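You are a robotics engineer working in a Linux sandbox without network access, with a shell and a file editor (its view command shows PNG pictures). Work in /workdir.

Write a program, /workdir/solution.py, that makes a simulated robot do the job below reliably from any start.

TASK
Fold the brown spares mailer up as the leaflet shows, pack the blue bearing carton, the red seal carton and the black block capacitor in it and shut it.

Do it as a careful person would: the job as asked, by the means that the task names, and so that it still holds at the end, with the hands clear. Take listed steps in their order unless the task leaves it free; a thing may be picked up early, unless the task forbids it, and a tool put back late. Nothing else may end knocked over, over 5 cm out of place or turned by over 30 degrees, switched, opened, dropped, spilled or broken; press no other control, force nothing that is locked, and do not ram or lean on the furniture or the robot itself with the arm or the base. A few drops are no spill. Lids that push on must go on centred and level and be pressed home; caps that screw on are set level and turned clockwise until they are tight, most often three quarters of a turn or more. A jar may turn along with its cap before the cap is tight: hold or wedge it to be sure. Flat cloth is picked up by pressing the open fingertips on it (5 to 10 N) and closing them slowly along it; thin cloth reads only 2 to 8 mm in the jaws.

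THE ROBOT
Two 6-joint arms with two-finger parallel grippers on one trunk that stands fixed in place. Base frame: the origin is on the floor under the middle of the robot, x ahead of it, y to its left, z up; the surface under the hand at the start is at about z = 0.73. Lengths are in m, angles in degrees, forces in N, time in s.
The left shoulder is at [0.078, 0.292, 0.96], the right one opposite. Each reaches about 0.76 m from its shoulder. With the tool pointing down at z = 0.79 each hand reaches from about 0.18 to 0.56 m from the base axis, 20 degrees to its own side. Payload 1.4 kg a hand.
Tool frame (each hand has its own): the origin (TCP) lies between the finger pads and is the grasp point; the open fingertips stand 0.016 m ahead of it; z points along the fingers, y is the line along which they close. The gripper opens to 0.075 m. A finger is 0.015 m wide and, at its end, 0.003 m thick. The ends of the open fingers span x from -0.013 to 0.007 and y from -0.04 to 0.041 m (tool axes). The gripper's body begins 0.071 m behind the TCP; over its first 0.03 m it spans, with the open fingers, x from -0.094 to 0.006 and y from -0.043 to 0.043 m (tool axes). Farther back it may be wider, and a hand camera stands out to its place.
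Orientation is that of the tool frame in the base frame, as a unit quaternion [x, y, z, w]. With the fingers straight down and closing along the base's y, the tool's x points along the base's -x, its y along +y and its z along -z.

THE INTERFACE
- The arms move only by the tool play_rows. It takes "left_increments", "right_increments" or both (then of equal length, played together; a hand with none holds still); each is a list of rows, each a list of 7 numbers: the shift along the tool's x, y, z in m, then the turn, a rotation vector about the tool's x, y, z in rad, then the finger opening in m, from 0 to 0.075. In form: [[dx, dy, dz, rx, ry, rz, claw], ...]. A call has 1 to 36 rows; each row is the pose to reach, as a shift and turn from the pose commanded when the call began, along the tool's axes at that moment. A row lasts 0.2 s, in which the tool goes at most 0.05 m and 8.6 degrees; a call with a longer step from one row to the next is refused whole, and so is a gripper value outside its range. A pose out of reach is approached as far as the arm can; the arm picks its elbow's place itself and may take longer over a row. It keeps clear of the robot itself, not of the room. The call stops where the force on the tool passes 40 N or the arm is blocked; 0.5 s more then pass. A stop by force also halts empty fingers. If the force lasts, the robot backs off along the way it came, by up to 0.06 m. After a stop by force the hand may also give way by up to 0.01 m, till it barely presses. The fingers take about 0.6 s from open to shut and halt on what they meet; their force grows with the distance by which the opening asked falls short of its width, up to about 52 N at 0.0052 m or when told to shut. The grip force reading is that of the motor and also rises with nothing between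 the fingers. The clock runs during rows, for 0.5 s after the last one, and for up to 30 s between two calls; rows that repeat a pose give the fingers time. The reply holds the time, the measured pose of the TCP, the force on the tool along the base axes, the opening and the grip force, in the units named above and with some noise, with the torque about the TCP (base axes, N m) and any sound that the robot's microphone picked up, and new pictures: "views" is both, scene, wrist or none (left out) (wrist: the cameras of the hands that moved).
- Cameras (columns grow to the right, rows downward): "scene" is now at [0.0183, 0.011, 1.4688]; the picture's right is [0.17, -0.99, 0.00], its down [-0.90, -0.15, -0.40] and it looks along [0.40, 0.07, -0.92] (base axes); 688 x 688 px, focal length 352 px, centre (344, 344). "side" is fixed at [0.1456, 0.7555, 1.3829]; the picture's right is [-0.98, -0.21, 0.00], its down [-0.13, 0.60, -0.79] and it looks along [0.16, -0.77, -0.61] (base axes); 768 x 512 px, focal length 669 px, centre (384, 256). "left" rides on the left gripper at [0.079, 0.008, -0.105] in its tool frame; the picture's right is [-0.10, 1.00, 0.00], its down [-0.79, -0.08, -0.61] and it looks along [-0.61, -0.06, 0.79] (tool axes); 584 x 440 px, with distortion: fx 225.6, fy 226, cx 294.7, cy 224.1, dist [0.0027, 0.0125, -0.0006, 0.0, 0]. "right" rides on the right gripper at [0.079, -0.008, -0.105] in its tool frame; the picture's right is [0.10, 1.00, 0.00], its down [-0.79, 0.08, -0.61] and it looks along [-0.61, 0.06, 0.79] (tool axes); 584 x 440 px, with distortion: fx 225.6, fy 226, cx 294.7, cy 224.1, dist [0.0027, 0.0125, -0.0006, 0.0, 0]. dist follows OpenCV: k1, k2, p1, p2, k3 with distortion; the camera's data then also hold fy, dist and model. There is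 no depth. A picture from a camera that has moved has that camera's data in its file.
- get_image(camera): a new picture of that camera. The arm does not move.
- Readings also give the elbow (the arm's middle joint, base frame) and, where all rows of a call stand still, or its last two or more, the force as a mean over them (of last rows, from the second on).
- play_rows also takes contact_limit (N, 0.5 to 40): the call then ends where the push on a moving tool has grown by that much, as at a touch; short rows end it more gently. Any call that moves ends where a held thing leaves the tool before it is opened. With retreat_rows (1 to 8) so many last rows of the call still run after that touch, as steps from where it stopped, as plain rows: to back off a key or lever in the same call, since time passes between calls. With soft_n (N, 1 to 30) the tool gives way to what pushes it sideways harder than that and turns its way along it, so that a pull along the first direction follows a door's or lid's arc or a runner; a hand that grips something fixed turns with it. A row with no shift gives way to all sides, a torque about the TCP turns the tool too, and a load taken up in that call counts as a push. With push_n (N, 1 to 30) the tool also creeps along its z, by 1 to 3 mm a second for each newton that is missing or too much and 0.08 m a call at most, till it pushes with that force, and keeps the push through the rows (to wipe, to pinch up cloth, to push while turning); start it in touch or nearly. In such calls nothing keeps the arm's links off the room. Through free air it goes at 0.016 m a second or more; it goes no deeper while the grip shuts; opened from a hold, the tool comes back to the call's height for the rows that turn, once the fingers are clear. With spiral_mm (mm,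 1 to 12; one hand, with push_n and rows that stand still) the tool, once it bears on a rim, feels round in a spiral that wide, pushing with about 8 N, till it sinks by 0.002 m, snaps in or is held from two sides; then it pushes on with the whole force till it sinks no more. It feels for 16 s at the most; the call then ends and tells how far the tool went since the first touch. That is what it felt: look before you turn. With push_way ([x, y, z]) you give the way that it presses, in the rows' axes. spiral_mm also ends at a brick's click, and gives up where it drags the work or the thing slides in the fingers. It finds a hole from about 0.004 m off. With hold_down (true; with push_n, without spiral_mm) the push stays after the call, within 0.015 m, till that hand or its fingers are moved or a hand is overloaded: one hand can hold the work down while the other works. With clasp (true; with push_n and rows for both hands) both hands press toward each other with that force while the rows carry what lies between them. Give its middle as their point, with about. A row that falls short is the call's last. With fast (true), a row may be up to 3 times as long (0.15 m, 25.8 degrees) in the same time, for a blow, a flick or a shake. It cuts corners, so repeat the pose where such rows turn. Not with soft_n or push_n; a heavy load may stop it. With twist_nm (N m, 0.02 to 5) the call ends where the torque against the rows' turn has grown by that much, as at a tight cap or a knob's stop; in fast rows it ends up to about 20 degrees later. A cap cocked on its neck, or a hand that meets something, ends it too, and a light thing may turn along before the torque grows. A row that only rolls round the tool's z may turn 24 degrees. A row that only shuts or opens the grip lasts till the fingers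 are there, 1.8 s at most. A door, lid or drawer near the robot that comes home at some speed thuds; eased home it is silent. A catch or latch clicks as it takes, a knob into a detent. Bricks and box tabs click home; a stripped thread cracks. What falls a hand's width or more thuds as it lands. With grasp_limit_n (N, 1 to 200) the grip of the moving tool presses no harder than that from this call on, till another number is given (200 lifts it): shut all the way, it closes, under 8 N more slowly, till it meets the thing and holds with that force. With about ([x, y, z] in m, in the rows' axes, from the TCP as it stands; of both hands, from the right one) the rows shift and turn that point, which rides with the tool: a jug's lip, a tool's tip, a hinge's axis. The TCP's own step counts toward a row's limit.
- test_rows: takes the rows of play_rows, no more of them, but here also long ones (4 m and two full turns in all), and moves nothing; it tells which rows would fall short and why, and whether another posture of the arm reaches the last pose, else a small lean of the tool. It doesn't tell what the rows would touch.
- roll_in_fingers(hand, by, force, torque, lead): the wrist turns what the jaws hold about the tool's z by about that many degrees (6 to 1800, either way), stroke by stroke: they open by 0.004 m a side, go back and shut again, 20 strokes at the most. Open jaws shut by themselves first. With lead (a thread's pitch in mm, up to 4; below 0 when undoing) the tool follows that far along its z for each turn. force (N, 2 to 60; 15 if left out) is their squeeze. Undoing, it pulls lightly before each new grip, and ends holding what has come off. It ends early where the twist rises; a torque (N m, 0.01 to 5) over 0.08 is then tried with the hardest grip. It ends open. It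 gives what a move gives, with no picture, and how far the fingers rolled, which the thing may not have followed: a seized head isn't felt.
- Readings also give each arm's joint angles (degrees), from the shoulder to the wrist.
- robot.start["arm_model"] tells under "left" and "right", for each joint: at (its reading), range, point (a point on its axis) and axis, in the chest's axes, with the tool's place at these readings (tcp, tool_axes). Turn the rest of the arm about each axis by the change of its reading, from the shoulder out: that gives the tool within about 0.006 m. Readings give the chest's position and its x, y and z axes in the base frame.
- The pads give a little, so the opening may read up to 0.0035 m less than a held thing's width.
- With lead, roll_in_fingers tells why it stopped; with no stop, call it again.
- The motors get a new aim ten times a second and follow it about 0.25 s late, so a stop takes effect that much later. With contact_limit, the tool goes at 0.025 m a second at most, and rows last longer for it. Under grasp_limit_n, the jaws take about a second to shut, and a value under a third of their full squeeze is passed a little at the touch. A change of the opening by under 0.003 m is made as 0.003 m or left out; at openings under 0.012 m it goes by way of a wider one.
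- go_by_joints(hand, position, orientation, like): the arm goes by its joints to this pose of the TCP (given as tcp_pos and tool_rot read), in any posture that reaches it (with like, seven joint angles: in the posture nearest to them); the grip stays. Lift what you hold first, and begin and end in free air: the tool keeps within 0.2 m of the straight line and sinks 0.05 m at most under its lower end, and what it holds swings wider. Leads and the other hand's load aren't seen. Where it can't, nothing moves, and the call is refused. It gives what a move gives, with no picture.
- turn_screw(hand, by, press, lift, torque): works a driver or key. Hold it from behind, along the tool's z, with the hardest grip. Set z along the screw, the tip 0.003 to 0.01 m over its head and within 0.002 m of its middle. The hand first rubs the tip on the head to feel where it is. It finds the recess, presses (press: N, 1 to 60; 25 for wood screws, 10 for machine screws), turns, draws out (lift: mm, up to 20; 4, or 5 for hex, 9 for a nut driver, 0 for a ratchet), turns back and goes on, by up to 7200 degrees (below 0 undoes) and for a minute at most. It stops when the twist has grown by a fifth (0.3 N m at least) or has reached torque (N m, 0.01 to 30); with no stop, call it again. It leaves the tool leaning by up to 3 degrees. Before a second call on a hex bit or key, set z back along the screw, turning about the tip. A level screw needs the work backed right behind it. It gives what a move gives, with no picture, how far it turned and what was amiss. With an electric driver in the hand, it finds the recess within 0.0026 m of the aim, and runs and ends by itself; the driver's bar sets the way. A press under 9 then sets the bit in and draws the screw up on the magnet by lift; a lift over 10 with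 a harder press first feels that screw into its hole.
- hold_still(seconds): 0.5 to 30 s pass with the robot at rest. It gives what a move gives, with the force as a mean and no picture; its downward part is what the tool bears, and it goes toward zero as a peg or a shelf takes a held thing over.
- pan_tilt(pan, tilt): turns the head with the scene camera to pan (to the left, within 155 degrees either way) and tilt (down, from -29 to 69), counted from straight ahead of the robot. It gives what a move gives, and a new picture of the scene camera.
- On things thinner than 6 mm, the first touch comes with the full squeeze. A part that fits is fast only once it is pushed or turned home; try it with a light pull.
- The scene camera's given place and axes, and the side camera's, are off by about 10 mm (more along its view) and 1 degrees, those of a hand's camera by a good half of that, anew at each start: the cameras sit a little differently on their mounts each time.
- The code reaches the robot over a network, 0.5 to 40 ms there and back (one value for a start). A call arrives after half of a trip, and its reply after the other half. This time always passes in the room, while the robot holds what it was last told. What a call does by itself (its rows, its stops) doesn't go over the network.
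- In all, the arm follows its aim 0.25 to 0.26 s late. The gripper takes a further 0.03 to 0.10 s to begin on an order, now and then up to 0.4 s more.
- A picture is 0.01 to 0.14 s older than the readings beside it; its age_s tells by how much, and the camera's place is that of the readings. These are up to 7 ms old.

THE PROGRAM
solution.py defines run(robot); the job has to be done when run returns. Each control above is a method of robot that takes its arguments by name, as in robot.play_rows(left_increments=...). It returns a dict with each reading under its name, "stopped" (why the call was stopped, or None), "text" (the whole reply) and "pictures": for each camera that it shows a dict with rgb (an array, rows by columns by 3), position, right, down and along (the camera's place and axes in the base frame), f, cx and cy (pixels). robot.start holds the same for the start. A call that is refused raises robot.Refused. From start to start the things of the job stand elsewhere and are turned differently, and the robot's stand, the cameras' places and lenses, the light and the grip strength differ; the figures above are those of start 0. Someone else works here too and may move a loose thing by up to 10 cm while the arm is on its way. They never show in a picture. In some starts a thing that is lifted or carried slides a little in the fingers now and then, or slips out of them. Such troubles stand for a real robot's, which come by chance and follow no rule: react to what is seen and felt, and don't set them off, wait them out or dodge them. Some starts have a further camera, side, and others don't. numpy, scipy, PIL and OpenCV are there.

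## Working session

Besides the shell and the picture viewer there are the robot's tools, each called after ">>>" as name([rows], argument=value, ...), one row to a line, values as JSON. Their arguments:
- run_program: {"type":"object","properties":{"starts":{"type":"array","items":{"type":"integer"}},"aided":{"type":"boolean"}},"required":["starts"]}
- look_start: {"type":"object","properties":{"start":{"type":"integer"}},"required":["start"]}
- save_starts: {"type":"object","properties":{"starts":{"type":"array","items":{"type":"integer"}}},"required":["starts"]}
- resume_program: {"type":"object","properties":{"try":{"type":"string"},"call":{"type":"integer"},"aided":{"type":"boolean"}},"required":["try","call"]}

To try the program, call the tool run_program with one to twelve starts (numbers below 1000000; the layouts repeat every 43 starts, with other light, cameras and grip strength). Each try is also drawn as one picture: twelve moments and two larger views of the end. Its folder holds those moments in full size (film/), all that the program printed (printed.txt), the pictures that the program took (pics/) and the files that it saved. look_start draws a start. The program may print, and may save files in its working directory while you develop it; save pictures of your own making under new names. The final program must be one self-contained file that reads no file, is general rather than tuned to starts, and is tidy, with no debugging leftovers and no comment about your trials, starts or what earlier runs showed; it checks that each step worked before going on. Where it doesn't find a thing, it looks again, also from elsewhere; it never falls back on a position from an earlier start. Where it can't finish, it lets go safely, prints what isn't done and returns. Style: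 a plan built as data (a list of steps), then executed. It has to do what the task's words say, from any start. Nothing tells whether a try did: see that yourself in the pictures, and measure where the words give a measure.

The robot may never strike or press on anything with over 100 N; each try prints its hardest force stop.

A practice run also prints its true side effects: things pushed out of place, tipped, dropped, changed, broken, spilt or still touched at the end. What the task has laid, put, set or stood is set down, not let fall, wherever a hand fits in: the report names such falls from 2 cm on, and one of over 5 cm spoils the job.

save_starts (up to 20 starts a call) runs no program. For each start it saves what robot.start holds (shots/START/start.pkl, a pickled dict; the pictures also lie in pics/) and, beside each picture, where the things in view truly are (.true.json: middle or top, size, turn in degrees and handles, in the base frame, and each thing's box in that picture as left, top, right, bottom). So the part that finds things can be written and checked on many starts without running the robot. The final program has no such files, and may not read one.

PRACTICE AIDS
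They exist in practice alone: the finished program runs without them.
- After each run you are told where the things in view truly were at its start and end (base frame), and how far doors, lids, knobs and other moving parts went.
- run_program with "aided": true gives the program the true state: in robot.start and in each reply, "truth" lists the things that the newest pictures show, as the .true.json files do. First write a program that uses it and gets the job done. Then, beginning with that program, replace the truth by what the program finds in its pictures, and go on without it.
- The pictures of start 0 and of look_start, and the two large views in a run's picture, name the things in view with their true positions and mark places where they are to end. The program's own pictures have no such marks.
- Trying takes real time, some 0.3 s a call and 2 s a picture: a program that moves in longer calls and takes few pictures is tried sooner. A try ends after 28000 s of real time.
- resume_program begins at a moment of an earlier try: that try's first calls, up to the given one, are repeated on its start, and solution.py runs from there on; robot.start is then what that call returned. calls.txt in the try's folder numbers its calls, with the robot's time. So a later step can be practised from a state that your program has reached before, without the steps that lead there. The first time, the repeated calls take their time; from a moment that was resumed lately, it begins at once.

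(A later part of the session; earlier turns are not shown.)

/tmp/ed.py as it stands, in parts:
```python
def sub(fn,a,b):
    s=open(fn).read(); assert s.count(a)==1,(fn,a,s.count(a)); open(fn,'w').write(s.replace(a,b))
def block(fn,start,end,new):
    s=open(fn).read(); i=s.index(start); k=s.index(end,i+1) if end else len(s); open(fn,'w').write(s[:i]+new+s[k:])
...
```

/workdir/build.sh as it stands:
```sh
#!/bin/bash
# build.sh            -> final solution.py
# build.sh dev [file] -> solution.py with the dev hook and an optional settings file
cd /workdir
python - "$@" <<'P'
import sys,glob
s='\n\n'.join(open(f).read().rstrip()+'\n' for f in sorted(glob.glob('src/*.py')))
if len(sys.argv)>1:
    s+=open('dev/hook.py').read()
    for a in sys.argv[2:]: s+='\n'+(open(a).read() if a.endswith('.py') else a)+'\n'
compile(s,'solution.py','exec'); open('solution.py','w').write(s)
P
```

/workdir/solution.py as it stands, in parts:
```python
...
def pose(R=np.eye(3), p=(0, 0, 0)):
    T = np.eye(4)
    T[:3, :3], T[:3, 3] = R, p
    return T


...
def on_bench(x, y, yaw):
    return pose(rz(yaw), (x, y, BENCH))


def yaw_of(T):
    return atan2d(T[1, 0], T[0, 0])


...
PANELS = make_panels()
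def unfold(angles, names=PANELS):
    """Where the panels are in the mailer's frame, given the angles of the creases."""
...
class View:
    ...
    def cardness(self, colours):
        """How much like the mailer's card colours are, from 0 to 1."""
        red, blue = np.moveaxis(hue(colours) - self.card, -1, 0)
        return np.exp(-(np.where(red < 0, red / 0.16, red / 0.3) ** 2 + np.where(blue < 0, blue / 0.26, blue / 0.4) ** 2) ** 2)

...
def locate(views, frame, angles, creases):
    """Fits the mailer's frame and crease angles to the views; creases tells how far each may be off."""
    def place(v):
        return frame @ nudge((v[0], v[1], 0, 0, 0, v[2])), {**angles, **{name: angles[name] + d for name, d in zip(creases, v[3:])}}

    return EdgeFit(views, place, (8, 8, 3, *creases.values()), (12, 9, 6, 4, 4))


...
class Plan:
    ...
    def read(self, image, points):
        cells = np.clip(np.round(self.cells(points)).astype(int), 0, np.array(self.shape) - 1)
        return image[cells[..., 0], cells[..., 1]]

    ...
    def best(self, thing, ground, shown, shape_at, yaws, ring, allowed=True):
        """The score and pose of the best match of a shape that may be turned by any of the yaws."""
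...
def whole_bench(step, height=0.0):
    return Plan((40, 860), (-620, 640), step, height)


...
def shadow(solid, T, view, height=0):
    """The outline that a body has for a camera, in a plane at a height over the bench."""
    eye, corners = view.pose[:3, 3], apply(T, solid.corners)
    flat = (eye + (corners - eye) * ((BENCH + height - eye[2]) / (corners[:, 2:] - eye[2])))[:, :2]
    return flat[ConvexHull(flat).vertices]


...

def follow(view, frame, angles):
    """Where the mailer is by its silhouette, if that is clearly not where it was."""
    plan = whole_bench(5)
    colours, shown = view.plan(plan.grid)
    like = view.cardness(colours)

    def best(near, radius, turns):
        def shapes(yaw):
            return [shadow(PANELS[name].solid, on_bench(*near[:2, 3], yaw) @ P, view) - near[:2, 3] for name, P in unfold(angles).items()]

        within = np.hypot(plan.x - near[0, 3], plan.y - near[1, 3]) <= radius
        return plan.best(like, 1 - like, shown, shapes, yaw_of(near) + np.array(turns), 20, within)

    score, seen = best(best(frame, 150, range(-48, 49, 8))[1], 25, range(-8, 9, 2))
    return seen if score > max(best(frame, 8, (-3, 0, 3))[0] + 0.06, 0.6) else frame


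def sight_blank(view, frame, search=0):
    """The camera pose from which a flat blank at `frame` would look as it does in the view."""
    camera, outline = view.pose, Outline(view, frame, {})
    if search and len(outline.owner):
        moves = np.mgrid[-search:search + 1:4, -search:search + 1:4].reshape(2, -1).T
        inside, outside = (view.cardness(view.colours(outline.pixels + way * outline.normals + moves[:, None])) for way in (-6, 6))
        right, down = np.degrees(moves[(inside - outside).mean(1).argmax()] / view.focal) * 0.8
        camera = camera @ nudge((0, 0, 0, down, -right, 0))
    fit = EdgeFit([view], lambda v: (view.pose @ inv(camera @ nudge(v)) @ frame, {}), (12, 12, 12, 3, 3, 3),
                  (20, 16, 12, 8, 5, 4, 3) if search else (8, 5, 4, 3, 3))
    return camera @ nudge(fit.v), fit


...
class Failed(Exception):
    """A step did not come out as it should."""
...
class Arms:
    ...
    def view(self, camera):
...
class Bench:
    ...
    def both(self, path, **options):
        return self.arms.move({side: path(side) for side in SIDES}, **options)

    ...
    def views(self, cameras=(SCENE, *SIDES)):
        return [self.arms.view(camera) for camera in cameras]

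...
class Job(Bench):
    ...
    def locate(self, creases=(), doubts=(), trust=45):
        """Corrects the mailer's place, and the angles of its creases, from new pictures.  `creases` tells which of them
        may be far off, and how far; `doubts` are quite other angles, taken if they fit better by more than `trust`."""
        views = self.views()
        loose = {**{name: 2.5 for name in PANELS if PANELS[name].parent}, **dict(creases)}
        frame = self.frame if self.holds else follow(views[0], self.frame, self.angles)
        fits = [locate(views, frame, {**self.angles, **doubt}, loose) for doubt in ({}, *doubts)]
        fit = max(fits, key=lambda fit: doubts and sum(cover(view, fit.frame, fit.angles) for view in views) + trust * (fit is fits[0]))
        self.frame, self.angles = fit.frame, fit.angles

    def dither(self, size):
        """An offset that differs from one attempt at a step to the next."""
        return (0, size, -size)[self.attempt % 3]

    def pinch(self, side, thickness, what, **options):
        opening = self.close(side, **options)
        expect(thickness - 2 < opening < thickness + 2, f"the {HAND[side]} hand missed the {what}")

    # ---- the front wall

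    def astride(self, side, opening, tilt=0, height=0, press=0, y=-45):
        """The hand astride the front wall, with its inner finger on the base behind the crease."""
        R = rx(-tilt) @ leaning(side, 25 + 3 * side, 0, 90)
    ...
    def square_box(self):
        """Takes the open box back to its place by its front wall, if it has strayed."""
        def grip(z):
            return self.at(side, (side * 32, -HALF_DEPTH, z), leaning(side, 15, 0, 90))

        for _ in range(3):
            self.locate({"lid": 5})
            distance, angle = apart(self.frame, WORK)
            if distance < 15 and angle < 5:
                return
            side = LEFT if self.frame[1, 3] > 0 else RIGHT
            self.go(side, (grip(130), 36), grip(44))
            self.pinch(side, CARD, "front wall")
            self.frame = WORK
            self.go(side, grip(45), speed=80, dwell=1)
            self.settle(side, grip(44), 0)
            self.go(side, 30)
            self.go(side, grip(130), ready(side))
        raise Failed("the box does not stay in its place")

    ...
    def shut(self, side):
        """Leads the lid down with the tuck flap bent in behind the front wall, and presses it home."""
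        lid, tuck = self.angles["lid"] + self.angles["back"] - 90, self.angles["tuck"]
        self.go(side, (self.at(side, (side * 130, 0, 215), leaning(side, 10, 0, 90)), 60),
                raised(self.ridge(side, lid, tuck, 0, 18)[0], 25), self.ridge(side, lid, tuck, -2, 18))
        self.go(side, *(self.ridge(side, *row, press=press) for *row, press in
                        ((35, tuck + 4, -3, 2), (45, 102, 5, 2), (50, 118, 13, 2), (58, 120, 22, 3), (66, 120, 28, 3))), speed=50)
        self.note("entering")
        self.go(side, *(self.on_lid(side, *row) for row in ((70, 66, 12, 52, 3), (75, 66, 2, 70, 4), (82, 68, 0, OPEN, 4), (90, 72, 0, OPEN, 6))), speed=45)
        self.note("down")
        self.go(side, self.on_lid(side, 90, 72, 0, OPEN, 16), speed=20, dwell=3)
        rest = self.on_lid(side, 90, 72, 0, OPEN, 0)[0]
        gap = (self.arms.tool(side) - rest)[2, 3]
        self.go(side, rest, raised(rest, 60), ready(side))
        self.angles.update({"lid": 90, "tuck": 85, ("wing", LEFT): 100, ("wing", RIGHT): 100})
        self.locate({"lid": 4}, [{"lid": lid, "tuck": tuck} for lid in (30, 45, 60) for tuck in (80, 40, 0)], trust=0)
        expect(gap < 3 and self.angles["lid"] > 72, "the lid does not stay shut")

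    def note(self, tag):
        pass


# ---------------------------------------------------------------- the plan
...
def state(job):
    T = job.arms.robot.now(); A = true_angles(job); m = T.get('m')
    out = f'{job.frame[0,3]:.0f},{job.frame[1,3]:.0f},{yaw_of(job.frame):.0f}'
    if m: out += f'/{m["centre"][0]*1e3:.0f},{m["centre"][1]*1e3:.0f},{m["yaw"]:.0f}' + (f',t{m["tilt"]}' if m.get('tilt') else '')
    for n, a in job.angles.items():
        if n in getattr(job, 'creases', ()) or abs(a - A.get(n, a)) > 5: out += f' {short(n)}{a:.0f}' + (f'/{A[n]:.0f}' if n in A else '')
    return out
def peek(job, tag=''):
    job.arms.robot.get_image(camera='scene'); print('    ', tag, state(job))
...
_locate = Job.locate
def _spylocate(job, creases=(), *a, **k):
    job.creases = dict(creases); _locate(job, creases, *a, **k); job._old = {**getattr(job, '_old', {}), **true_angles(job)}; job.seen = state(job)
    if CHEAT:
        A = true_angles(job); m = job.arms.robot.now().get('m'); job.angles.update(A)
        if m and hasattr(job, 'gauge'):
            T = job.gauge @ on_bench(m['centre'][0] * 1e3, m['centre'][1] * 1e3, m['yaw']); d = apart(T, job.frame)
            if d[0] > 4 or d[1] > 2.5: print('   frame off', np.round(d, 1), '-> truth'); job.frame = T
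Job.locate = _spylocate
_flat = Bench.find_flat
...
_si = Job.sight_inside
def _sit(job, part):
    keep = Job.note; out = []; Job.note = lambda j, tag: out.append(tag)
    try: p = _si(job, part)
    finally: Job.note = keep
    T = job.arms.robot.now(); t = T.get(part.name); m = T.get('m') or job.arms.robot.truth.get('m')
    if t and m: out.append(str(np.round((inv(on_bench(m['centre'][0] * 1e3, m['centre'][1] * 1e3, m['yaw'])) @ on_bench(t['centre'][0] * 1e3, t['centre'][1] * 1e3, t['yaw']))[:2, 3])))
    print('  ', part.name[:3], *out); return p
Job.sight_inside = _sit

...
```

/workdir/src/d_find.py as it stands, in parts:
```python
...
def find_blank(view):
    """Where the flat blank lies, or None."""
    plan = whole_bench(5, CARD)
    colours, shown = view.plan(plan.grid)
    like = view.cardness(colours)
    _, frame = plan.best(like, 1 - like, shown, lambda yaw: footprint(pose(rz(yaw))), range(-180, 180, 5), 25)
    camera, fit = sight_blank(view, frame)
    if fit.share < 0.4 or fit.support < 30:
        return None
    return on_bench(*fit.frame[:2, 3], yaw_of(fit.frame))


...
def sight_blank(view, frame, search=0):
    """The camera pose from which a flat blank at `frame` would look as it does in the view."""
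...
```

View /tmp/a.png

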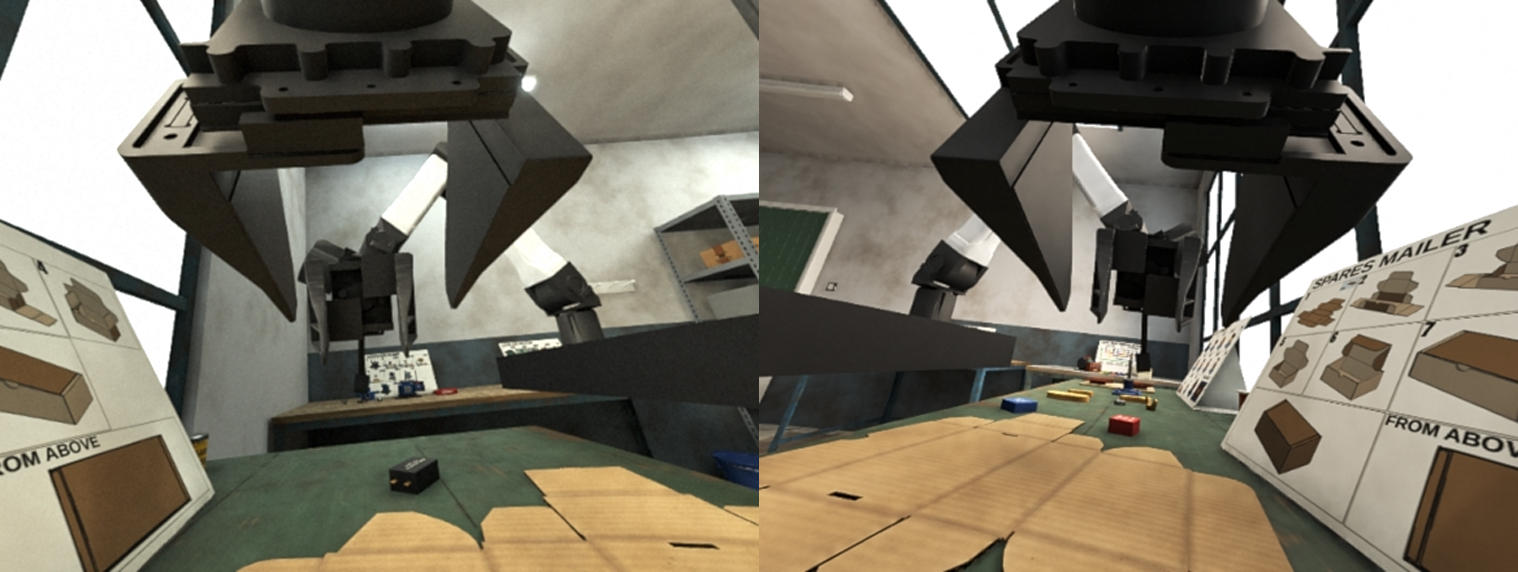

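View /tmp/b.png

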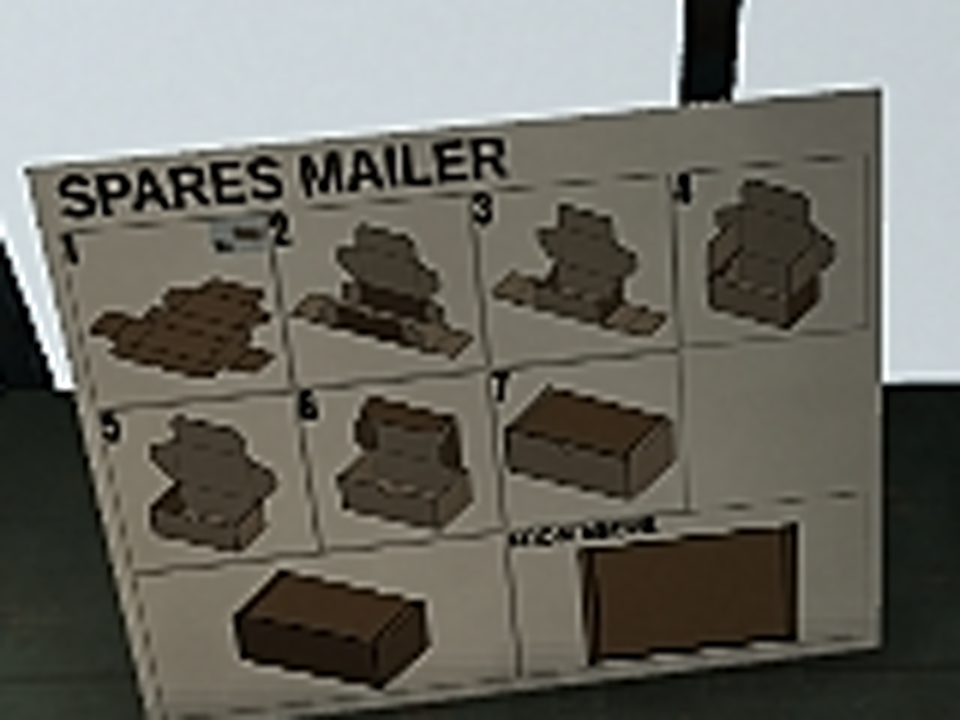

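```bash
cd /workdir; cp -r src /tmp/src_bak_122; cp -r src src_with_notes_122; cat src/a_geom.py src/b_model.py; cat tools/ed.py
```

```text
"""Folds the spares mailer, packs the three parts in it and shuts it.

Lengths are in mm, angles in degrees, forces in N.  A side is -1 (left) or +1 (right).
The mailer's frame has x to its right, y toward its lid and z up from the bench.
"""
import re
from collections import Counter
from itertools import chain, product, takewhile

import cv2
import numpy as np
from scipy.spatial import ConvexHull
from scipy.spatial.transform import Rotation

LEFT, RIGHT = -1, 1
SIDES = (LEFT, RIGHT)
HAND = {LEFT: "left", RIGHT: "right"}
BENCH = 730.0
TIP = (0, 0, 16)
UP = np.array([0, 0, 1.0])
inv = np.linalg.inv
norm = np.linalg.norm


# ---------------------------------------------------------------- geometry

def sind(a):
    return np.sin(np.radians(a))


def cosd(a):
    return np.cos(np.radians(a))


def atan2d(y, x):
    return np.degrees(np.arctan2(y, x))


def wrap(a, period=360):
    return (a + period / 2) % period - period / 2


def unit(v):
    v = np.asarray(v, float)
    return v / (norm(v, axis=-1, keepdims=True) + 1e-12)


def cross(a, b):
    return np.array([a[1] * b[2] - a[2] * b[1], a[2] * b[0] - a[0] * b[2], a[0] * b[1] - a[1] * b[0]])


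def turn(vector):
    """Rotation matrix of a rotation vector."""
    x, y, z = np.radians(vector)
    angle = np.sqrt(x * x + y * y + z * z) + 1e-12
    k = np.array([[0, -z, y], [z, 0, -x], [-y, x, 0]]) / angle
    return np.eye(3) + np.sin(angle) * k + (1 - np.cos(angle)) * k @ k


def turn_of(R):
    return Rotation.from_matrix(R[:3, :3]).as_rotvec(degrees=True)


def rx(a):
    return turn((a, 0, 0))


def ry(a):
    return turn((0, a, 0))


def rz(a):
    return turn((0, 0, a))


def pose(R=np.eye(3), p=(0, 0, 0)):
    T = np.eye(4)
    T[:3, :3], T[:3, 3] = R, p
    return T


def shift(x=0, y=0, z=0):
    return pose(p=(x, y, z))


def about(R, point):
    """The motion that turns by R about a point."""
    point = np.asarray(point, float)
    return pose(R, point - R @ point)


def nudge(v):
    """The small motion of a shift and a rotation vector."""
    return pose(turn(v[3:]), v[:3])


def nudge_of(T):
    return np.r_[T[:3, 3], turn_of(T)]


def between(A, B, part):
    """The pose that lies that part of the way from A to B."""
    return pose(A[:3, :3] @ turn(part * turn_of(inv(A) @ B)), A[:3, 3] + part * (B - A)[:3, 3])


def apply(T, points):
    return np.asarray(points, float) @ T[:3, :3].T + T[:3, 3]


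def on_bench(x, y, yaw):
    return pose(rz(yaw), (x, y, BENCH))


def yaw_of(T):
    return atan2d(T[1, 0], T[0, 0])


def axes(z, x):
    """Tool axes with the fingers along z and the camera toward x."""
    z = unit(z)
    x = unit(x - z * (z @ x))
    return np.column_stack([x, cross(z, x), z])


def placed(point, R, offset=TIP):
    """The tool pose with axes R that has its point `offset` at `point`."""
    return pose(R, np.asarray(point, float) - R @ offset)


def leaning(side, lean=0, toward=0, roll=0):
    """Tool axes in the mailer's frame.  The hand leans outward, or `toward` degrees
    round from there to the front; the camera faces front (roll 0) or outward (roll 90)."""
    way = np.array([side * cosd(toward), -sind(toward), 0])
    return turn(lean * cross(UP, way)) @ rz(side * roll) @ axes(-UP, np.array([0, -1.0, 0]))


class Solid:
    """A convex body."""

    def __init__(self, corners):
        self.corners = np.array(corners, float)
        self.planes = np.unique(ConvexHull(self.corners).equations.round(5), axis=0)
        pairs = self.corners[:, None] * 2 / 3 + self.corners / 3
        self.points = pairs.reshape(-1, 3)[np.unique((pairs / 14).round().reshape(-1, 3), axis=0, return_index=True)[1]]
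        self.points = np.vstack([self.corners, self.points])

    def gap(self, T, points):
        """About how near the points come to this body placed at T."""
        return (apply(inv(T), points) @ self.planes[:, :3].T + self.planes[:, 3]).max(1).min()

    def hit(self, T, origin, rays, grown=0.0):
        """How far each ray goes till it meets this body placed at T (inf if it misses)."""
        normals = self.planes[:, :3] @ T[:3, :3].T
        outside = normals @ (origin - T[:3, 3]) + self.planes[:, 3] - grown
        slope = rays @ normals.T
        t = -outside / np.where(np.abs(slope) < 1e-9, 1e-9, slope)
        enter = np.where(slope < 0, t, 0).max(1)
        leave = np.where(slope >= 0, t, np.inf).min(1)
        return np.where(enter < leave, enter, np.inf)


def block(xs, ys, zs):
    return [(x, y, z) for x in xs for y in ys for z in zs]


def drum(axis, centre, radius, ends):
    ring = [[centre[0] + radius * cosd(a), centre[1] + radius * sind(a)] for a in range(0, 360, 36)]
    return [p[:axis] + [end] + p[axis:] for p in ring for end in ends]


# ---------------------------------------------------------------- the arms

JOINT_LOW = np.array([-148, -88, 2, -88, 2, -118.0])
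JOINT_HIGH = np.array([173, 118, 175, 88, 178, 118.0])
JOINT_STIFFNESS = np.array([330, 360, 450, 16, 14, 11.0]) * 1000
UPPER_ARM, FOREARM, ELBOW_BEND, WRIST_LINK = 264.0, 252.3, 13.76, 73.9
HAND_LENGTH, HAND_OFFSET, FULL_SPAN = 166.3, 44.2, 514.0


def shoulder(side):
    return np.array([60, -300 * side, 960.0])


def joints_for(side, T):
    """Joint angles of a tool pose, and the length that the arm has to spare."""
    x, z = T[:3, 0], T[:3, 2]
    d = T[:3, 3] - HAND_LENGTH * z - HAND_OFFSET * x - shoulder(side)
    bearing = atan2d(d[1], d[0])
    out, across = np.array([cosd(bearing), sind(bearing), 0]), np.array([-sind(bearing), cosd(bearing), 0])
    u = unit([z @ out, z[2]])
    r, h = np.hypot(d[0], d[1]) - 20 - WRIST_LINK * u[0], d[2] - WRIST_LINK * u[1]
    span = np.clip(np.hypot(r, h), 100, FULL_SPAN)
    elbow = np.degrees(np.arccos((span ** 2 - UPPER_ARM ** 2 - FOREARM ** 2) / (2 * UPPER_ARM * FOREARM)))
    q2 = atan2d(r, h) - atan2d(FOREARM * sind(elbow), UPPER_ARM + FOREARM * cosd(elbow))
    q3 = elbow + ELBOW_BEND
    q4 = atan2d(u[0], u[1]) % 360 - q2 - q3
    q5 = 90 - side * np.degrees(np.arcsin(np.clip(z @ across, -1, 1)))
    pivot = unit(cross(across, z))
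    q6 = side * atan2d(cross(pivot, x) @ z, pivot @ x)
    return np.array([side * bearing, q2, q3, q4, q5, q6]), FULL_SPAN - np.hypot(r, h)


def arm_at(side, q):
    """Tool pose, joint places and joint axes of an arm with joint angles q."""
    out = np.array([cosd(side * q[0]), sind(side * q[0]), 0])
    across = cross(UP, out)

    def way(a):
        return sind(a) * out + cosd(a) * UP

    first = shoulder(side) + 20 * out
    elbow = first + UPPER_ARM * way(q[1])
    fourth = elbow + FOREARM * way(q[1] + q[2] - ELBOW_BEND)
    u = way(q[1] + q[2] + q[3])
    wrist, pivot = fourth + WRIST_LINK * u, cross(across, u)
    z = sind(q[4]) * u + side * cosd(q[4]) * across
    x = cosd(q[5]) * pivot + side * sind(q[5]) * cross(z, pivot)
    T = pose(np.column_stack([x, cross(z, x), z]), wrist + HAND_LENGTH * z + HAND_OFFSET * x)
    return (T, np.array([shoulder(side), first, elbow, fourth, wrist, wrist]),
            np.array([side * UP, across, across, across, side * pivot, side * z]))


def spare(side, T):
    """How far a pose lies inside the arm's range (degrees or mm, whichever is less)."""
    q, length = joints_for(side, T)
    return min(np.delete(np.minimum(q - JOINT_LOW, JOINT_HIGH - q), 2).min(), length)


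def loaded(side, T, force, offset=TIP):
    """The pose to command so that the soft arm, held at T, pushes with `force`."""
    q = joints_for(side, T)[0]
    _, places, ways = arm_at(side, q)
    torques = np.cross(ways, apply(T, offset) - places) @ force
    return arm_at(side, q + np.degrees(torques / JOINT_STIFFNESS))[0]


def finger_part(rows, way):
    return Solid([(x, way * y, z) for z, x0, x1, thick in rows for x in (x0, x1) for y in (0, thick)])


FINGER_ROWS = ((16, -7, 6.5, 3), (0, -17, 7, 5), (-10, -27, 7, 7), (-30, -46, 7, 15),
               (-42, -60, 7, 20), (-52, -77, 7, 24), (-58, -96, 7, 25), (-71, -96, 7, 25))
FINGER = {way: [finger_part(FINGER_ROWS[a:b], way) for a, b in ((0, 3), (2, 5), (4, 8))] for way in (-1, 1)}
PALM = [Solid(block((-97, 10), (-50, 50), (-90, -71))), Solid(drum(2, (-44, 0), 31, (-200, -90)))]
CAMERA_MOUNT = [Solid(block((-15, 80), (-10, 10), (-134, -122))), Solid(block((66, 103), (-22, 22), (-140, -102)))]
WRIST = [Solid(drum(0, (0, 0), 32, (-92, -36)) + block((-92, -36), (-32, 32), (-50,))),
         Solid(drum(1, (0, -74), 36, (-38, 38)) + block((-40, 30), (-38, 38), (-44,)))]
LIMB = Solid(drum(2, (0, 0), 45, (-25, 270)))
BEAM = Solid(block((-80, 155), (-430, 430), (795, 880)))


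def arm_solids(side, T, opening, camera=True):
    """The bodies of an arm whose tool is at T, each with its pose."""
    _, places, ways = arm_at(side, joints_for(side, T)[0])

    def link(start, end, origin):
        u = unit(places[end] - places[start])
        return pose(np.column_stack([cross(ways[1], u), ways[1], u]), places[origin])

    return ([(s, T @ shift(y=way * opening / 2)) for way in (-1, 1) for s in FINGER[way]]
            + [(s, T) for s in PALM + (CAMERA_MOUNT if camera else [])]
            + [(s, link(3, 4, 4)) for s in WRIST] + [(LIMB, link(2, 3, 2)), (LIMB, link(1, 2, 1))])


# ---------------------------------------------------------------- the mailer

CARD = 3.0
HALF_WIDTH, HALF_DEPTH, WALL_TOP = 93.3, 51.6, 64.5
LID_HINGE, LID_HALF, LID_END = 114.5, 82.2, 214.0
EAR_HINGE = 90.0
CREASE_MOMENTS = ((0, 14.5, 90, 175), (0, 1.05, 1.2, 2.1))


class Panel:
    """A stiff part of the blank: its outline as it lies flat, and the crease that it hangs on."""

    def __init__(self, outline, parent=None, hinge=(0, 0), axis=(0, 0)):
        self.parent, self.hinge, self.axis = parent, np.array([*hinge, 0.0]), np.array([*axis, 0.0])
        self.outline = np.array(outline, float)
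        self.solid = Solid([(x, y, z) for x, y in outline for z in (-CARD / 2, CARD / 2)])
        self.width = np.ptp(self.outline @ self.axis[:2])
        rim = []
        for a, b in zip(self.outline, np.roll(self.outline, -1, axis=0)):
            count, along = int(round(norm(b - a) / 7)), unit(b - a)
            out = np.array([along[1], -along[0]])
            out *= np.sign(out @ (a - self.outline.mean(0)))
            rim += [(*(a + (b - a) * (i + 0.5) / count), 0, *along, 0, *out, 0) for i in range(count)]
        self.rim = np.array(rim).reshape(-1, 3, 3)


def oblong(x0, x1, y0, y1):
    return [(x0, y0), (x1, y0), (x1, y1), (x0, y1)]


def make_panels():
    ear = ((90, 54), (137, 55), (137, 97), (112, 110), (90, 111))
    wing = ((82.2, 115.4), (103, 122.6), (122, 138.4), (135.7, 159), (135.7, 187), (82.2, 207))
    tuck = ((77.7, 214), (77.7, 249), (71.6, 264), (56.5, 270))
    inner = ((163.1, -48.5), (223, -45.7), (223, 45.7), (163.1, 48.5))
    panels = {"base": Panel(oblong(-HALF_WIDTH, HALF_WIDTH, -HALF_DEPTH, HALF_DEPTH))}
    for wall, end in (("front", -1), ("back", 1)):
        panels[wall] = Panel(oblong(-90, 90, end * HALF_DEPTH, end * LID_HINGE), "base", (0, end * HALF_DEPTH), (end, 0))
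    panels["lid"] = Panel(oblong(-LID_HALF, LID_HALF, LID_HINGE, LID_END), "back", (0, LID_HINGE), (1, 0))
    panels["tuck"] = Panel(list(tuck) + [(-x, y) for x, y in tuck[::-1]], "lid", (0, LID_END), (1, 0))
    for side in SIDES:
        for name, outline, parent, hinge in (
                ("front ear", [(x, -y - (y > 100)) for x, y in ear], "front", EAR_HINGE),
                ("back ear", ear, "back", EAR_HINGE),
                ("wing", wing, "lid", LID_HALF),
                ("outer", oblong(HALF_WIDTH, 156.3, -52.6, 52.6), "base", HALF_WIDTH),
                ("top", oblong(156.3, 163.1, -49, 49), ("outer", side), 156.3),
                ("inner", inner, ("top", side), 163.1)):
            panels[name, side] = Panel([(side * x, y) for x, y in outline], parent, (side * hinge, 0), (0, -side))
    return panels


PANELS = make_panels()


def unfold(angles, names=PANELS):
    """Where the panels are in the mailer's frame, given the angles of the creases."""
    poses = {None: shift(z=CARD / 2)}

    def place(name):
        if name not in poses:
            panel = PANELS[name]
            poses[name] = place(panel.parent) @ about(turn(angles.get(name, 0) * panel.axis), panel.hinge)
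        return poses[name]

    return {name: place(name) for name in names}


def panel_pose(name, angles):
    return unfold(angles, [name])[name]


def spot(name, angles, point):
    """Where a point of the flat blank has got to."""
    return apply(panel_pose(name, angles), point)


def effort(name, angles, point):
    """The force at a point of a panel that bends its crease on, at first elastically and then for good."""
    panel, angle = PANELS[name], angles[name]
    lever = norm(cross(panel.axis, np.array([*point, 0]) - panel.hinge))
    return panel_pose(name, angles)[:3, 2] * panel.width * np.interp(angle, *CREASE_MOMENTS) / lever
def sub(fn,a,b):
    s=open(fn).read(); assert s.count(a)==1,(fn,a,s.count(a)); open(fn,'w').write(s.replace(a,b))
def block(fn,start,end,new):
    s=open(fn).read(); i=s.index(start); k=s.index(end,i+1) if end else len(s); open(fn,'w').write(s[:i]+new+s[k:])
A,B,C,D,E,F,G,H=['/workdir/src/'+n+'.py' for n in ('a_geom','b_model','c_vision','d_find','e_arms','f_job','g_fold','h_plan')]
K='/workdir/dev/hook.py'
```

```bash
cd /workdir; mv src_with_notes_122 /tmp/; python - <<'P'
exec(open('/workdir/tools/ed.py').read())
import re
block(D,'def follow(view','def sight_blank','''def silhouette(view, near, angles, radius=8, turns=(-3, 0, 3)):
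    """The score and pose of the best match of the mailer's silhouette near a pose."""
    def shapes(yaw):
        return [shadow(PANELS[name].solid, on_bench(*near[:2, 3], yaw) @ P, view) - near[:2, 3] for name, P in unfold(angles).items()]

    plan = whole_bench(5)
    colours, shown = view.plan(plan.grid)
    like, within = view.cardness(colours), np.hypot(plan.x - near[0, 3], plan.y - near[1, 3]) <= radius
    return plan.best(like, 1 - like, shown, shapes, yaw_of(near) + np.array(turns), 20, within)


def follow(view, frame, angles):
    """Where the mailer is by its silhouette, if that is clearly not where it was."""
    _, roughly = silhouette(view, frame, angles, 150, range(-48, 49, 8))
    score, seen = silhouette(view, roughly, angles, 25, range(-8, 9, 2))
    return seen if score > max(silhouette(view, frame, angles)[0] + 0.06, 0.6) else frame


''')
sub(G,'''        self.frame, self.angles = fit.frame, fit.angles

''','''        self.frame, self.angles = fit.frame, fit.angles
        return views[0]

    def see_box(self, creases, **options):
        """Locates the box with the hands clear of it, from other postures if need be, and makes sure that it is there."""
        for lookout in (None, aside, ready):
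            if lookout:
                self.both(lambda side: [lookout(side)], dwell=1)
            scene = self.locate(creases, **options)
            if silhouette(scene, self.frame, self.angles)[0] > 0.4:
                return
        raise Failed("the box is not to be seen")

''')
sub(G,'''may be far off, and how far; `doubts` are quite other angles, taken if they fit better by more than `trust`."""''',
'''may be far off, and how far; `doubts` are quite other angles, taken if they fit better by more than `trust`.
        Returns the scene camera's view."""''')
sub(G,'''            self.locate({"lid": 5})
''','''            self.see_box({"lid": 5})
''')
sub(G,'''self.locate({"lid": 4}, [{"lid": lid, "tuck": tuck} for lid in (30, 45, 60) for tuck in (80, 40, 0)], trust=0)''',
'''self.see_box({"lid": 4}, doubts=[{"lid": lid, "tuck": tuck} for lid in (30, 45, 60) for tuck in (80, 40, 0)], trust=0)''')
sub(G,'''

    def note(self, tag):
        pass''','')
s=open(G).read(); s,n=re.subn(r'\n *self\.note\(.*\)(?=\n)','',s); print(n); open(G,'w').write(s)
sub(K,"job.creases = dict(creases); _locate(job, creases, *a, **k);","job.creases = dict(creases); out = _locate(job, creases, *a, **k);")
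sub(K,"Job.locate = _spylocate","    return out\nJob.locate = _spylocate")
block(K,"def _sit(job, part):","Job.sight_inside = _sit","""def _sit(job, part):
    p = _si(job, part)
    if p is None or abs(p[0, 3] - part.slots[1]) > 8 or abs(p[1, 3]) > 8: print('  ', part.name[:3], None if p is None else p[:2, 3])
    return p
""")
P
grep -n "note" src/*.py; ./build.sh; python -m pyflakes solution.py 2>&1 | head; awk 'length>150' solution.py | wc -l; awk 'length>130' solution.py | wc -l;  python - <<'P'
import ast,re
s=open('/workdir/solution.py').read(); t=ast.parse(s)
names=[n.name for n in ast.walk(t) if isinstance(n,(ast.FunctionDef,ast.ClassDef))]+[x.id for n in t.body if isinstance(n,ast.Assign) for tt in n.targets for x in ast.walk(tt) if isinstance(x,ast.Name)]
print([n for n in set(names) if len(re.findall(r'\b'+n+r'\b',s))<2])
# unused locals / args
for f in ast.walk(t):
    if isinstance(f,ast.FunctionDef):
        st={n.id for n in ast.walk(f) if isinstance(n,ast.Name) and isinstance(n.ctx,ast.Store)}|{a.arg for a in f.args.args}
        ld={n.id for n in ast.walk(f) if isinstance(n,ast.Name) and isinstance(n.ctx,ast.Load)}
        u=st-ld-{'_','self'}
        if u: print(f.name,u)
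attrs={n.attr for n in ast.walk(t) if isinstance(n,ast.Attribute) and isinstance(n.ctx,ast.Store)}-{n.attr for n in ast.walk(t) if isinstance(n,ast.Attribute) and isinstance(n.ctx,ast.Load)}
print(attrs)
P
```

```text
24
python3.13: No module named pyflakes
3
31
['run']
find_blank {'camera'}
blueness {'red'}
set()
```

```bash
cd /workdir; python - <<'P'
exec(open('/workdir/tools/ed.py').read())
sub(D,"    camera, fit = sight_blank(view, frame)\n","    _, fit = sight_blank(view, frame)\n")
P
./build.sh dev "VERBOSE=lambda i: False"; df -h /workdir | tail -1
```

```text
/dev/vda        252G   21G   61G  26% /
```

>>> run_program(starts=[239,240,241,242,243,244,245,246,247,248,249,250], aided=false)

```text
start 239: the program ran to its end; ended at 665 s after 502 calls; force stops 1, the hardest at 40 N; side effects: none; picture: runs/123_start239/film.png
truly, at the start (base frame, m): brown spares mailer middle [0.416, -0.067, 0.731], turned -22.0 degrees; blue bearing carton middle [0.587, 0.373, 0.738], turned -113.0 degrees; brown spares mailer inside top [0.418, -0.064, 0.733], turned -22.0 degrees; red seal carton middle [0.583, 0.209, 0.74], turned 33.0 degrees; black block capacitor middle [0.307, -0.237, 0.739], turned -66.0 degrees; brown spares mailer left lid wing middle [0.38, 0.124, 0.731], turned to 0.0 degrees (shut 90.0, open 0.0); brown spares mailer left front ear middle [0.281, -0.101, 0.731], turned to -0.0 degrees (shut 90.0, open 0.0); brown spares mailer front wall middle [0.385, -0.144, 0.731], turned to 0.0 degrees (shut 90.0, open 0.0); brown spares mailer tuck flap middle [0.506, 0.158, 0.731], turned to -0.0 degrees (shut 90.0, open 0.0); brown spares mailer left outer wall middle [0.3, -0.021, 0.731], turned to -0.0 degrees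 (shut 90.0, open 0.0); brown spares mailer left wall top middle [0.268, -0.008, 0.731], turned to -0.0 degrees (shut 90.0, open 0.0); brown spares mailer lid middle [0.477, 0.085, 0.731], turned to -0.0 degrees (shut 90.0, open 0.0); brown spares mailer left inner wall middle [0.236, 0.005, 0.731], turned to -0.0 degrees (shut 90.0, open 0.0); brown spares mailer left back ear middle [0.342, 0.05, 0.731], turned to 0.0 degrees (shut 90.0, open 0.0); brown spares mailer back wall middle [0.447, 0.01, 0.731], turned to -0.0 degrees (shut 90.0, open 0.0); brown spares mailer right front ear middle [0.49, -0.185, 0.731], turned to -0.0 degrees (shut 90.0, open 0.0)
truly, at the end (base frame, m): brown spares mailer middle [0.392, 0.0, 0.731], turned -88.0 degrees; blue bearing carton middle [0.391, 0.045, 0.741], turned -88.0 degrees; brown spares mailer inside top [0.396, 0.001, 0.733], turned -88.0 degrees; black block capacitor middle [0.391, -0.046, 0.742], turned 1.0 degrees; brown spares mailer right wall top middle [0.396, -0.09, 0.795], turned to 80.7 degrees (shut 90.0, open 0.0); brown spares mailer right front ear middle [0.366, -0.091, 0.762], turned to 89.5 degrees (shut 90.0, open 0.0); brown spares mailer left wall top middle [0.388, 0.091, 0.795], turned to 80.0 degrees (shut 90.0, open 0.0); brown spares mailer right outer wall middle [0.396, -0.093, 0.763], turned to 89.6 degrees (shut 90.0, open 0.0); brown spares mailer left front ear middle [0.359, 0.089, 0.762], turned to 89.5 degrees (shut 90.0, open 0.0); brown spares mailer right inner wall middle [0.395, -0.086, 0.765], turned to 98.6 degrees (shut 90.0, open 0.0); brown spares mailer right lid wing middle [0.396, -0.076, 0.77], turned to 103.2 degrees (shut 90.0, open 0.0); brown spares mailer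 left outer wall middle [0.388, 0.094, 0.763], turned to 89.6 degrees (shut 90.0, open 0.0); brown spares mailer left inner wall middle [0.388, 0.087, 0.765], turned to 99.3 degrees (shut 90.0, open 0.0); brown spares mailer left lid wing middle [0.39, 0.079, 0.77], turned to 99.6 degrees (shut 90.0, open 0.0); brown spares mailer right back ear middle [0.424, -0.088, 0.761], turned to 89.5 degrees (shut 90.0, open 0.0); brown spares mailer left back ear middle [0.416, 0.092, 0.761], turned to 89.5 degrees (shut 90.0, open 0.0)
truly, parts that move: brown spares mailer left lid wing turns from 90 (shut) to 0 (open) degrees: 0 at the start, -1.1 to 172 on the way, 99.6 at the end; brown spares mailer left front ear turns from 90 (shut) to 0 (open) degrees: -0 at the start, -0 to 169.5 on the way, 89.5 at the end; brown spares mailer front wall turns from 90 (shut) to 0 (open) degrees: 0 at the start, -26.8 to 89.5 on the way, 89.2 at the end; brown spares mailer tuck flap turns from 90 (shut) to 0 (open) degrees: -0 at the start, -0 to 152 on the way, 88.1 at the end; brown spares mailer left outer wall turns from 90 (shut) to 0 (open) degrees: -0 at the start, -5 to 90.4 on the way, 89.6 at the end; brown spares mailer left wall top turns from 90 (shut) to 0 (open) degrees: -0 at the start, -0.1 to 98.2 on the way, 80 at the end; brown spares mailer lid turns from 90 (shut) to 0 (open) degrees: -0 at the start, -0.9 to 91.4 on the way, 91.4 at the end; brown spares mailer left inner wall turns from 90 (shut) to 0 (open) degrees: -0 at the start, -0 to 111 on the way, 99.3 at the end
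   [161] STOP row 1 (right hand): the force on the tool passed its limit at
20 [363-378] FAIL 385,-0,-90 lid-3 :: pack the red seal carton: the red seal carton slipped out
   red None
UNDONE []

start 240: the program ran to its end; ended at 639 s after 467 calls; force stops 0; side effects: none; picture: runs/123_start240/film.png
truly, at the start (base frame, m): brown spares mailer middle [0.428, -0.097, 0.731], turned -114.0 degrees; blue bearing carton middle [0.459, 0.213, 0.738], turned 10.0 degrees; brown spares mailer inside top [0.432, -0.098, 0.733], turned -114.0 degrees; red seal carton middle [0.29, 0.055, 0.74], turned 105.0 degrees; black block capacitor middle [0.601, -0.376, 0.739], turned -124.0 degrees; brown spares mailer right wall top middle [0.363, -0.243, 0.731], turned to -0.0 degrees (shut 90.0, open 0.0); brown spares mailer right outer wall middle [0.377, -0.211, 0.731], turned to -0.0 degrees (shut 90.0, open 0.0); brown spares mailer right front ear middle [0.308, -0.166, 0.731], turned to -0.0 degrees (shut 90.0, open 0.0); brown spares mailer right inner wall middle [0.349, -0.274, 0.731], turned to -0.0 degrees (shut 90.0, open 0.0); brown spares mailer right back ear middle [0.457, -0.233, 0.731], turned to 0.0 degrees (shut 90.0, open 0.0); brown spares mailer front wall middle [0.353, -0.063, 0.731], turned to 0.0 degrees (shut 90.0, open 0.0); brown spares mailer back wall middle [0.504, -0.13, 0.731], turned to -0.0 degrees (shut 90.0, open 0.0); brown spares mailer left front ear middle [0.399, 0.039, 0.731], turned to -0.0 degrees (shut 90.0, open 0.0); brown spares mailer right lid wing middle [0.535, -0.259, 0.731], turned to 0.0 degrees (shut 90.0, open 0.0); brown spares mailer lid middle [0.578, -0.164, 0.731], turned to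 -0.0 degrees (shut 90.0, open 0.0); brown spares mailer left wall top middle [0.493, 0.049, 0.731], turned to -0.0 degrees (shut 90.0, open 0.0)
truly, at the end (base frame, m): brown spares mailer middle [0.384, 0.007, 0.731], turned -88.0 degrees; blue bearing carton middle [0.381, 0.052, 0.741], turned 0.0 degrees; brown spares mailer inside top [0.388, 0.008, 0.733], turned -88.0 degrees; red seal carton middle [0.384, 0.01, 0.743], turned 180.0 degrees; black block capacitor middle [0.387, -0.039, 0.742], turned 3.0 degrees; brown spares mailer right wall top middle [0.388, -0.083, 0.795], turned to 79.8 degrees (shut 90.0, open 0.0); large former block middle [0.37, 0.39, 0.736], turned -8.0 degrees; brown spares mailer left wall top middle [0.38, 0.098, 0.795], turned to 80.5 degrees (shut 90.0, open 0.0); brown spares mailer right front ear middle [0.358, -0.084, 0.762], turned to 89.5 degrees (shut 90.0, open 0.0); brown spares mailer left front ear middle [0.351, 0.096, 0.762], turned to 89.5 degrees (shut 90.0, open 0.0); brown spares mailer right outer wall middle [0.388, -0.086, 0.763], turned to 89.6 degrees (shut 90.0, open 0.0); brown spares mailer left outer wall middle [0.38, 0.101, 0.763], turned to 89.6 degrees (shut 90.0, open 0.0); brown spares mailer right inner wall middle [0.387, -0.079, 0.765], turned to 99.4 degrees (shut 90.0, open 0.0); brown spares mailer left inner wall middle [0.381, 0.094, 0.765], turned to 98.7 degrees (shut 90.0, open 0.0); brown spares mailer right lid wing middle [0.388, -0.069, 0.77], turned to 103.2 degrees (shut 90.0, open 0.0); brown spares mailer left lid wing middle [0.382, 0.086, 0.77], turned to 98.7 degrees (shut 90.0, open 0.0)
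truly, parts that move: brown spares mailer right wall top turns from 90 (shut) to 0 (open) degrees: -0 at the start, -0.1 to 98.2 on the way, 79.8 at the end; brown spares mailer right outer wall turns from 90 (shut) to 0 (open) degrees: -0 at the start, -0 to 90.4 on the way, 89.6 at the end; brown spares mailer right front ear turns from 90 (shut) to 0 (open) degrees: -0 at the start, -0 to 172 on the way, 89.5 at the end; brown spares mailer right inner wall turns from 90 (shut) to 0 (open) degrees: -0 at the start, -0 to 111 on the way, 99.4 at the end; brown spares mailer right back ear turns from 90 (shut) to 0 (open) degrees: 0 at the start, 0 to 169.8 on the way, 89.4 at the end; brown spares mailer front wall turns from 90 (shut) to 0 (open) degrees: 0 at the start, -27.2 to 89.8 on the way, 89.2 at the end; brown spares mailer back wall turns from 90 (shut) to 0 (open) degrees: -0 at the start, -0 to 139.3 on the way, 91.2 at the end; brown spares mailer left front ear turns from 90 (shut) to 0 (open) degrees: -0 at the start, -0 to 172 on the way, 89.5 at the end
21 [346-359] FAIL 383,-0,-90 lid-0 :: pack the black block capacitor: the hand missed the black block capacitor
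   bla None
UNDONE []

start 241: the program ran to its end; ended at 586 s after 437 calls; force stops 1, the hardest at 49 N; side effects: none; picture: runs/123_start241/film.png
truly, at the start (base frame, m): brown spares mailer middle [0.455, -0.121, 0.731], turned -39.0 degrees; blue bearing carton middle [0.542, 0.338, 0.738], turned -98.0 degrees; brown spares mailer inside top [0.457, -0.118, 0.733], turned -39.0 degrees; red seal carton middle [0.622, 0.225, 0.74], turned -148.0 degrees; black block capacitor middle [0.378, -0.363, 0.739], turned -118.0 degrees; brown spares mailer front wall middle [0.403, -0.185, 0.731], turned to 0.0 degrees (shut 90.0, open 0.0); brown spares mailer left front ear middle [0.316, -0.113, 0.731], turned to -0.0 degrees (shut 90.0, open 0.0); brown spares mailer left outer wall middle [0.358, -0.042, 0.731], turned to -0.0 degrees (shut 90.0, open 0.0); brown spares mailer left wall top middle [0.331, -0.02, 0.731], turned to -0.0 degrees (shut 90.0, open 0.0); brown spares mailer left inner wall middle [0.305, 0.001, 0.731], turned to -0.0 degrees (shut 90.0, open 0.0); brown spares mailer right front ear middle [0.491, -0.256, 0.731], turned to -0.0 degrees (shut 90.0, open 0.0); brown spares mailer back wall middle [0.507, -0.057, 0.731], turned to -0.0 degrees (shut 90.0, open 0.0); brown spares mailer left back ear middle [0.419, 0.013, 0.731], turned to 0.0 degrees (shut 90.0, open 0.0); brown spares mailer right outer wall middle [0.552, -0.2, 0.731], turned to -0.0 degrees (shut 90.0, open 0.0); large former block middle [0.42, 0.49, 0.736], turned -8.0 degrees; brown spares mailer right wall top middle [0.579, -0.222, 0.731], turned to -0.0 degrees (shut 90.0, open 0.0)
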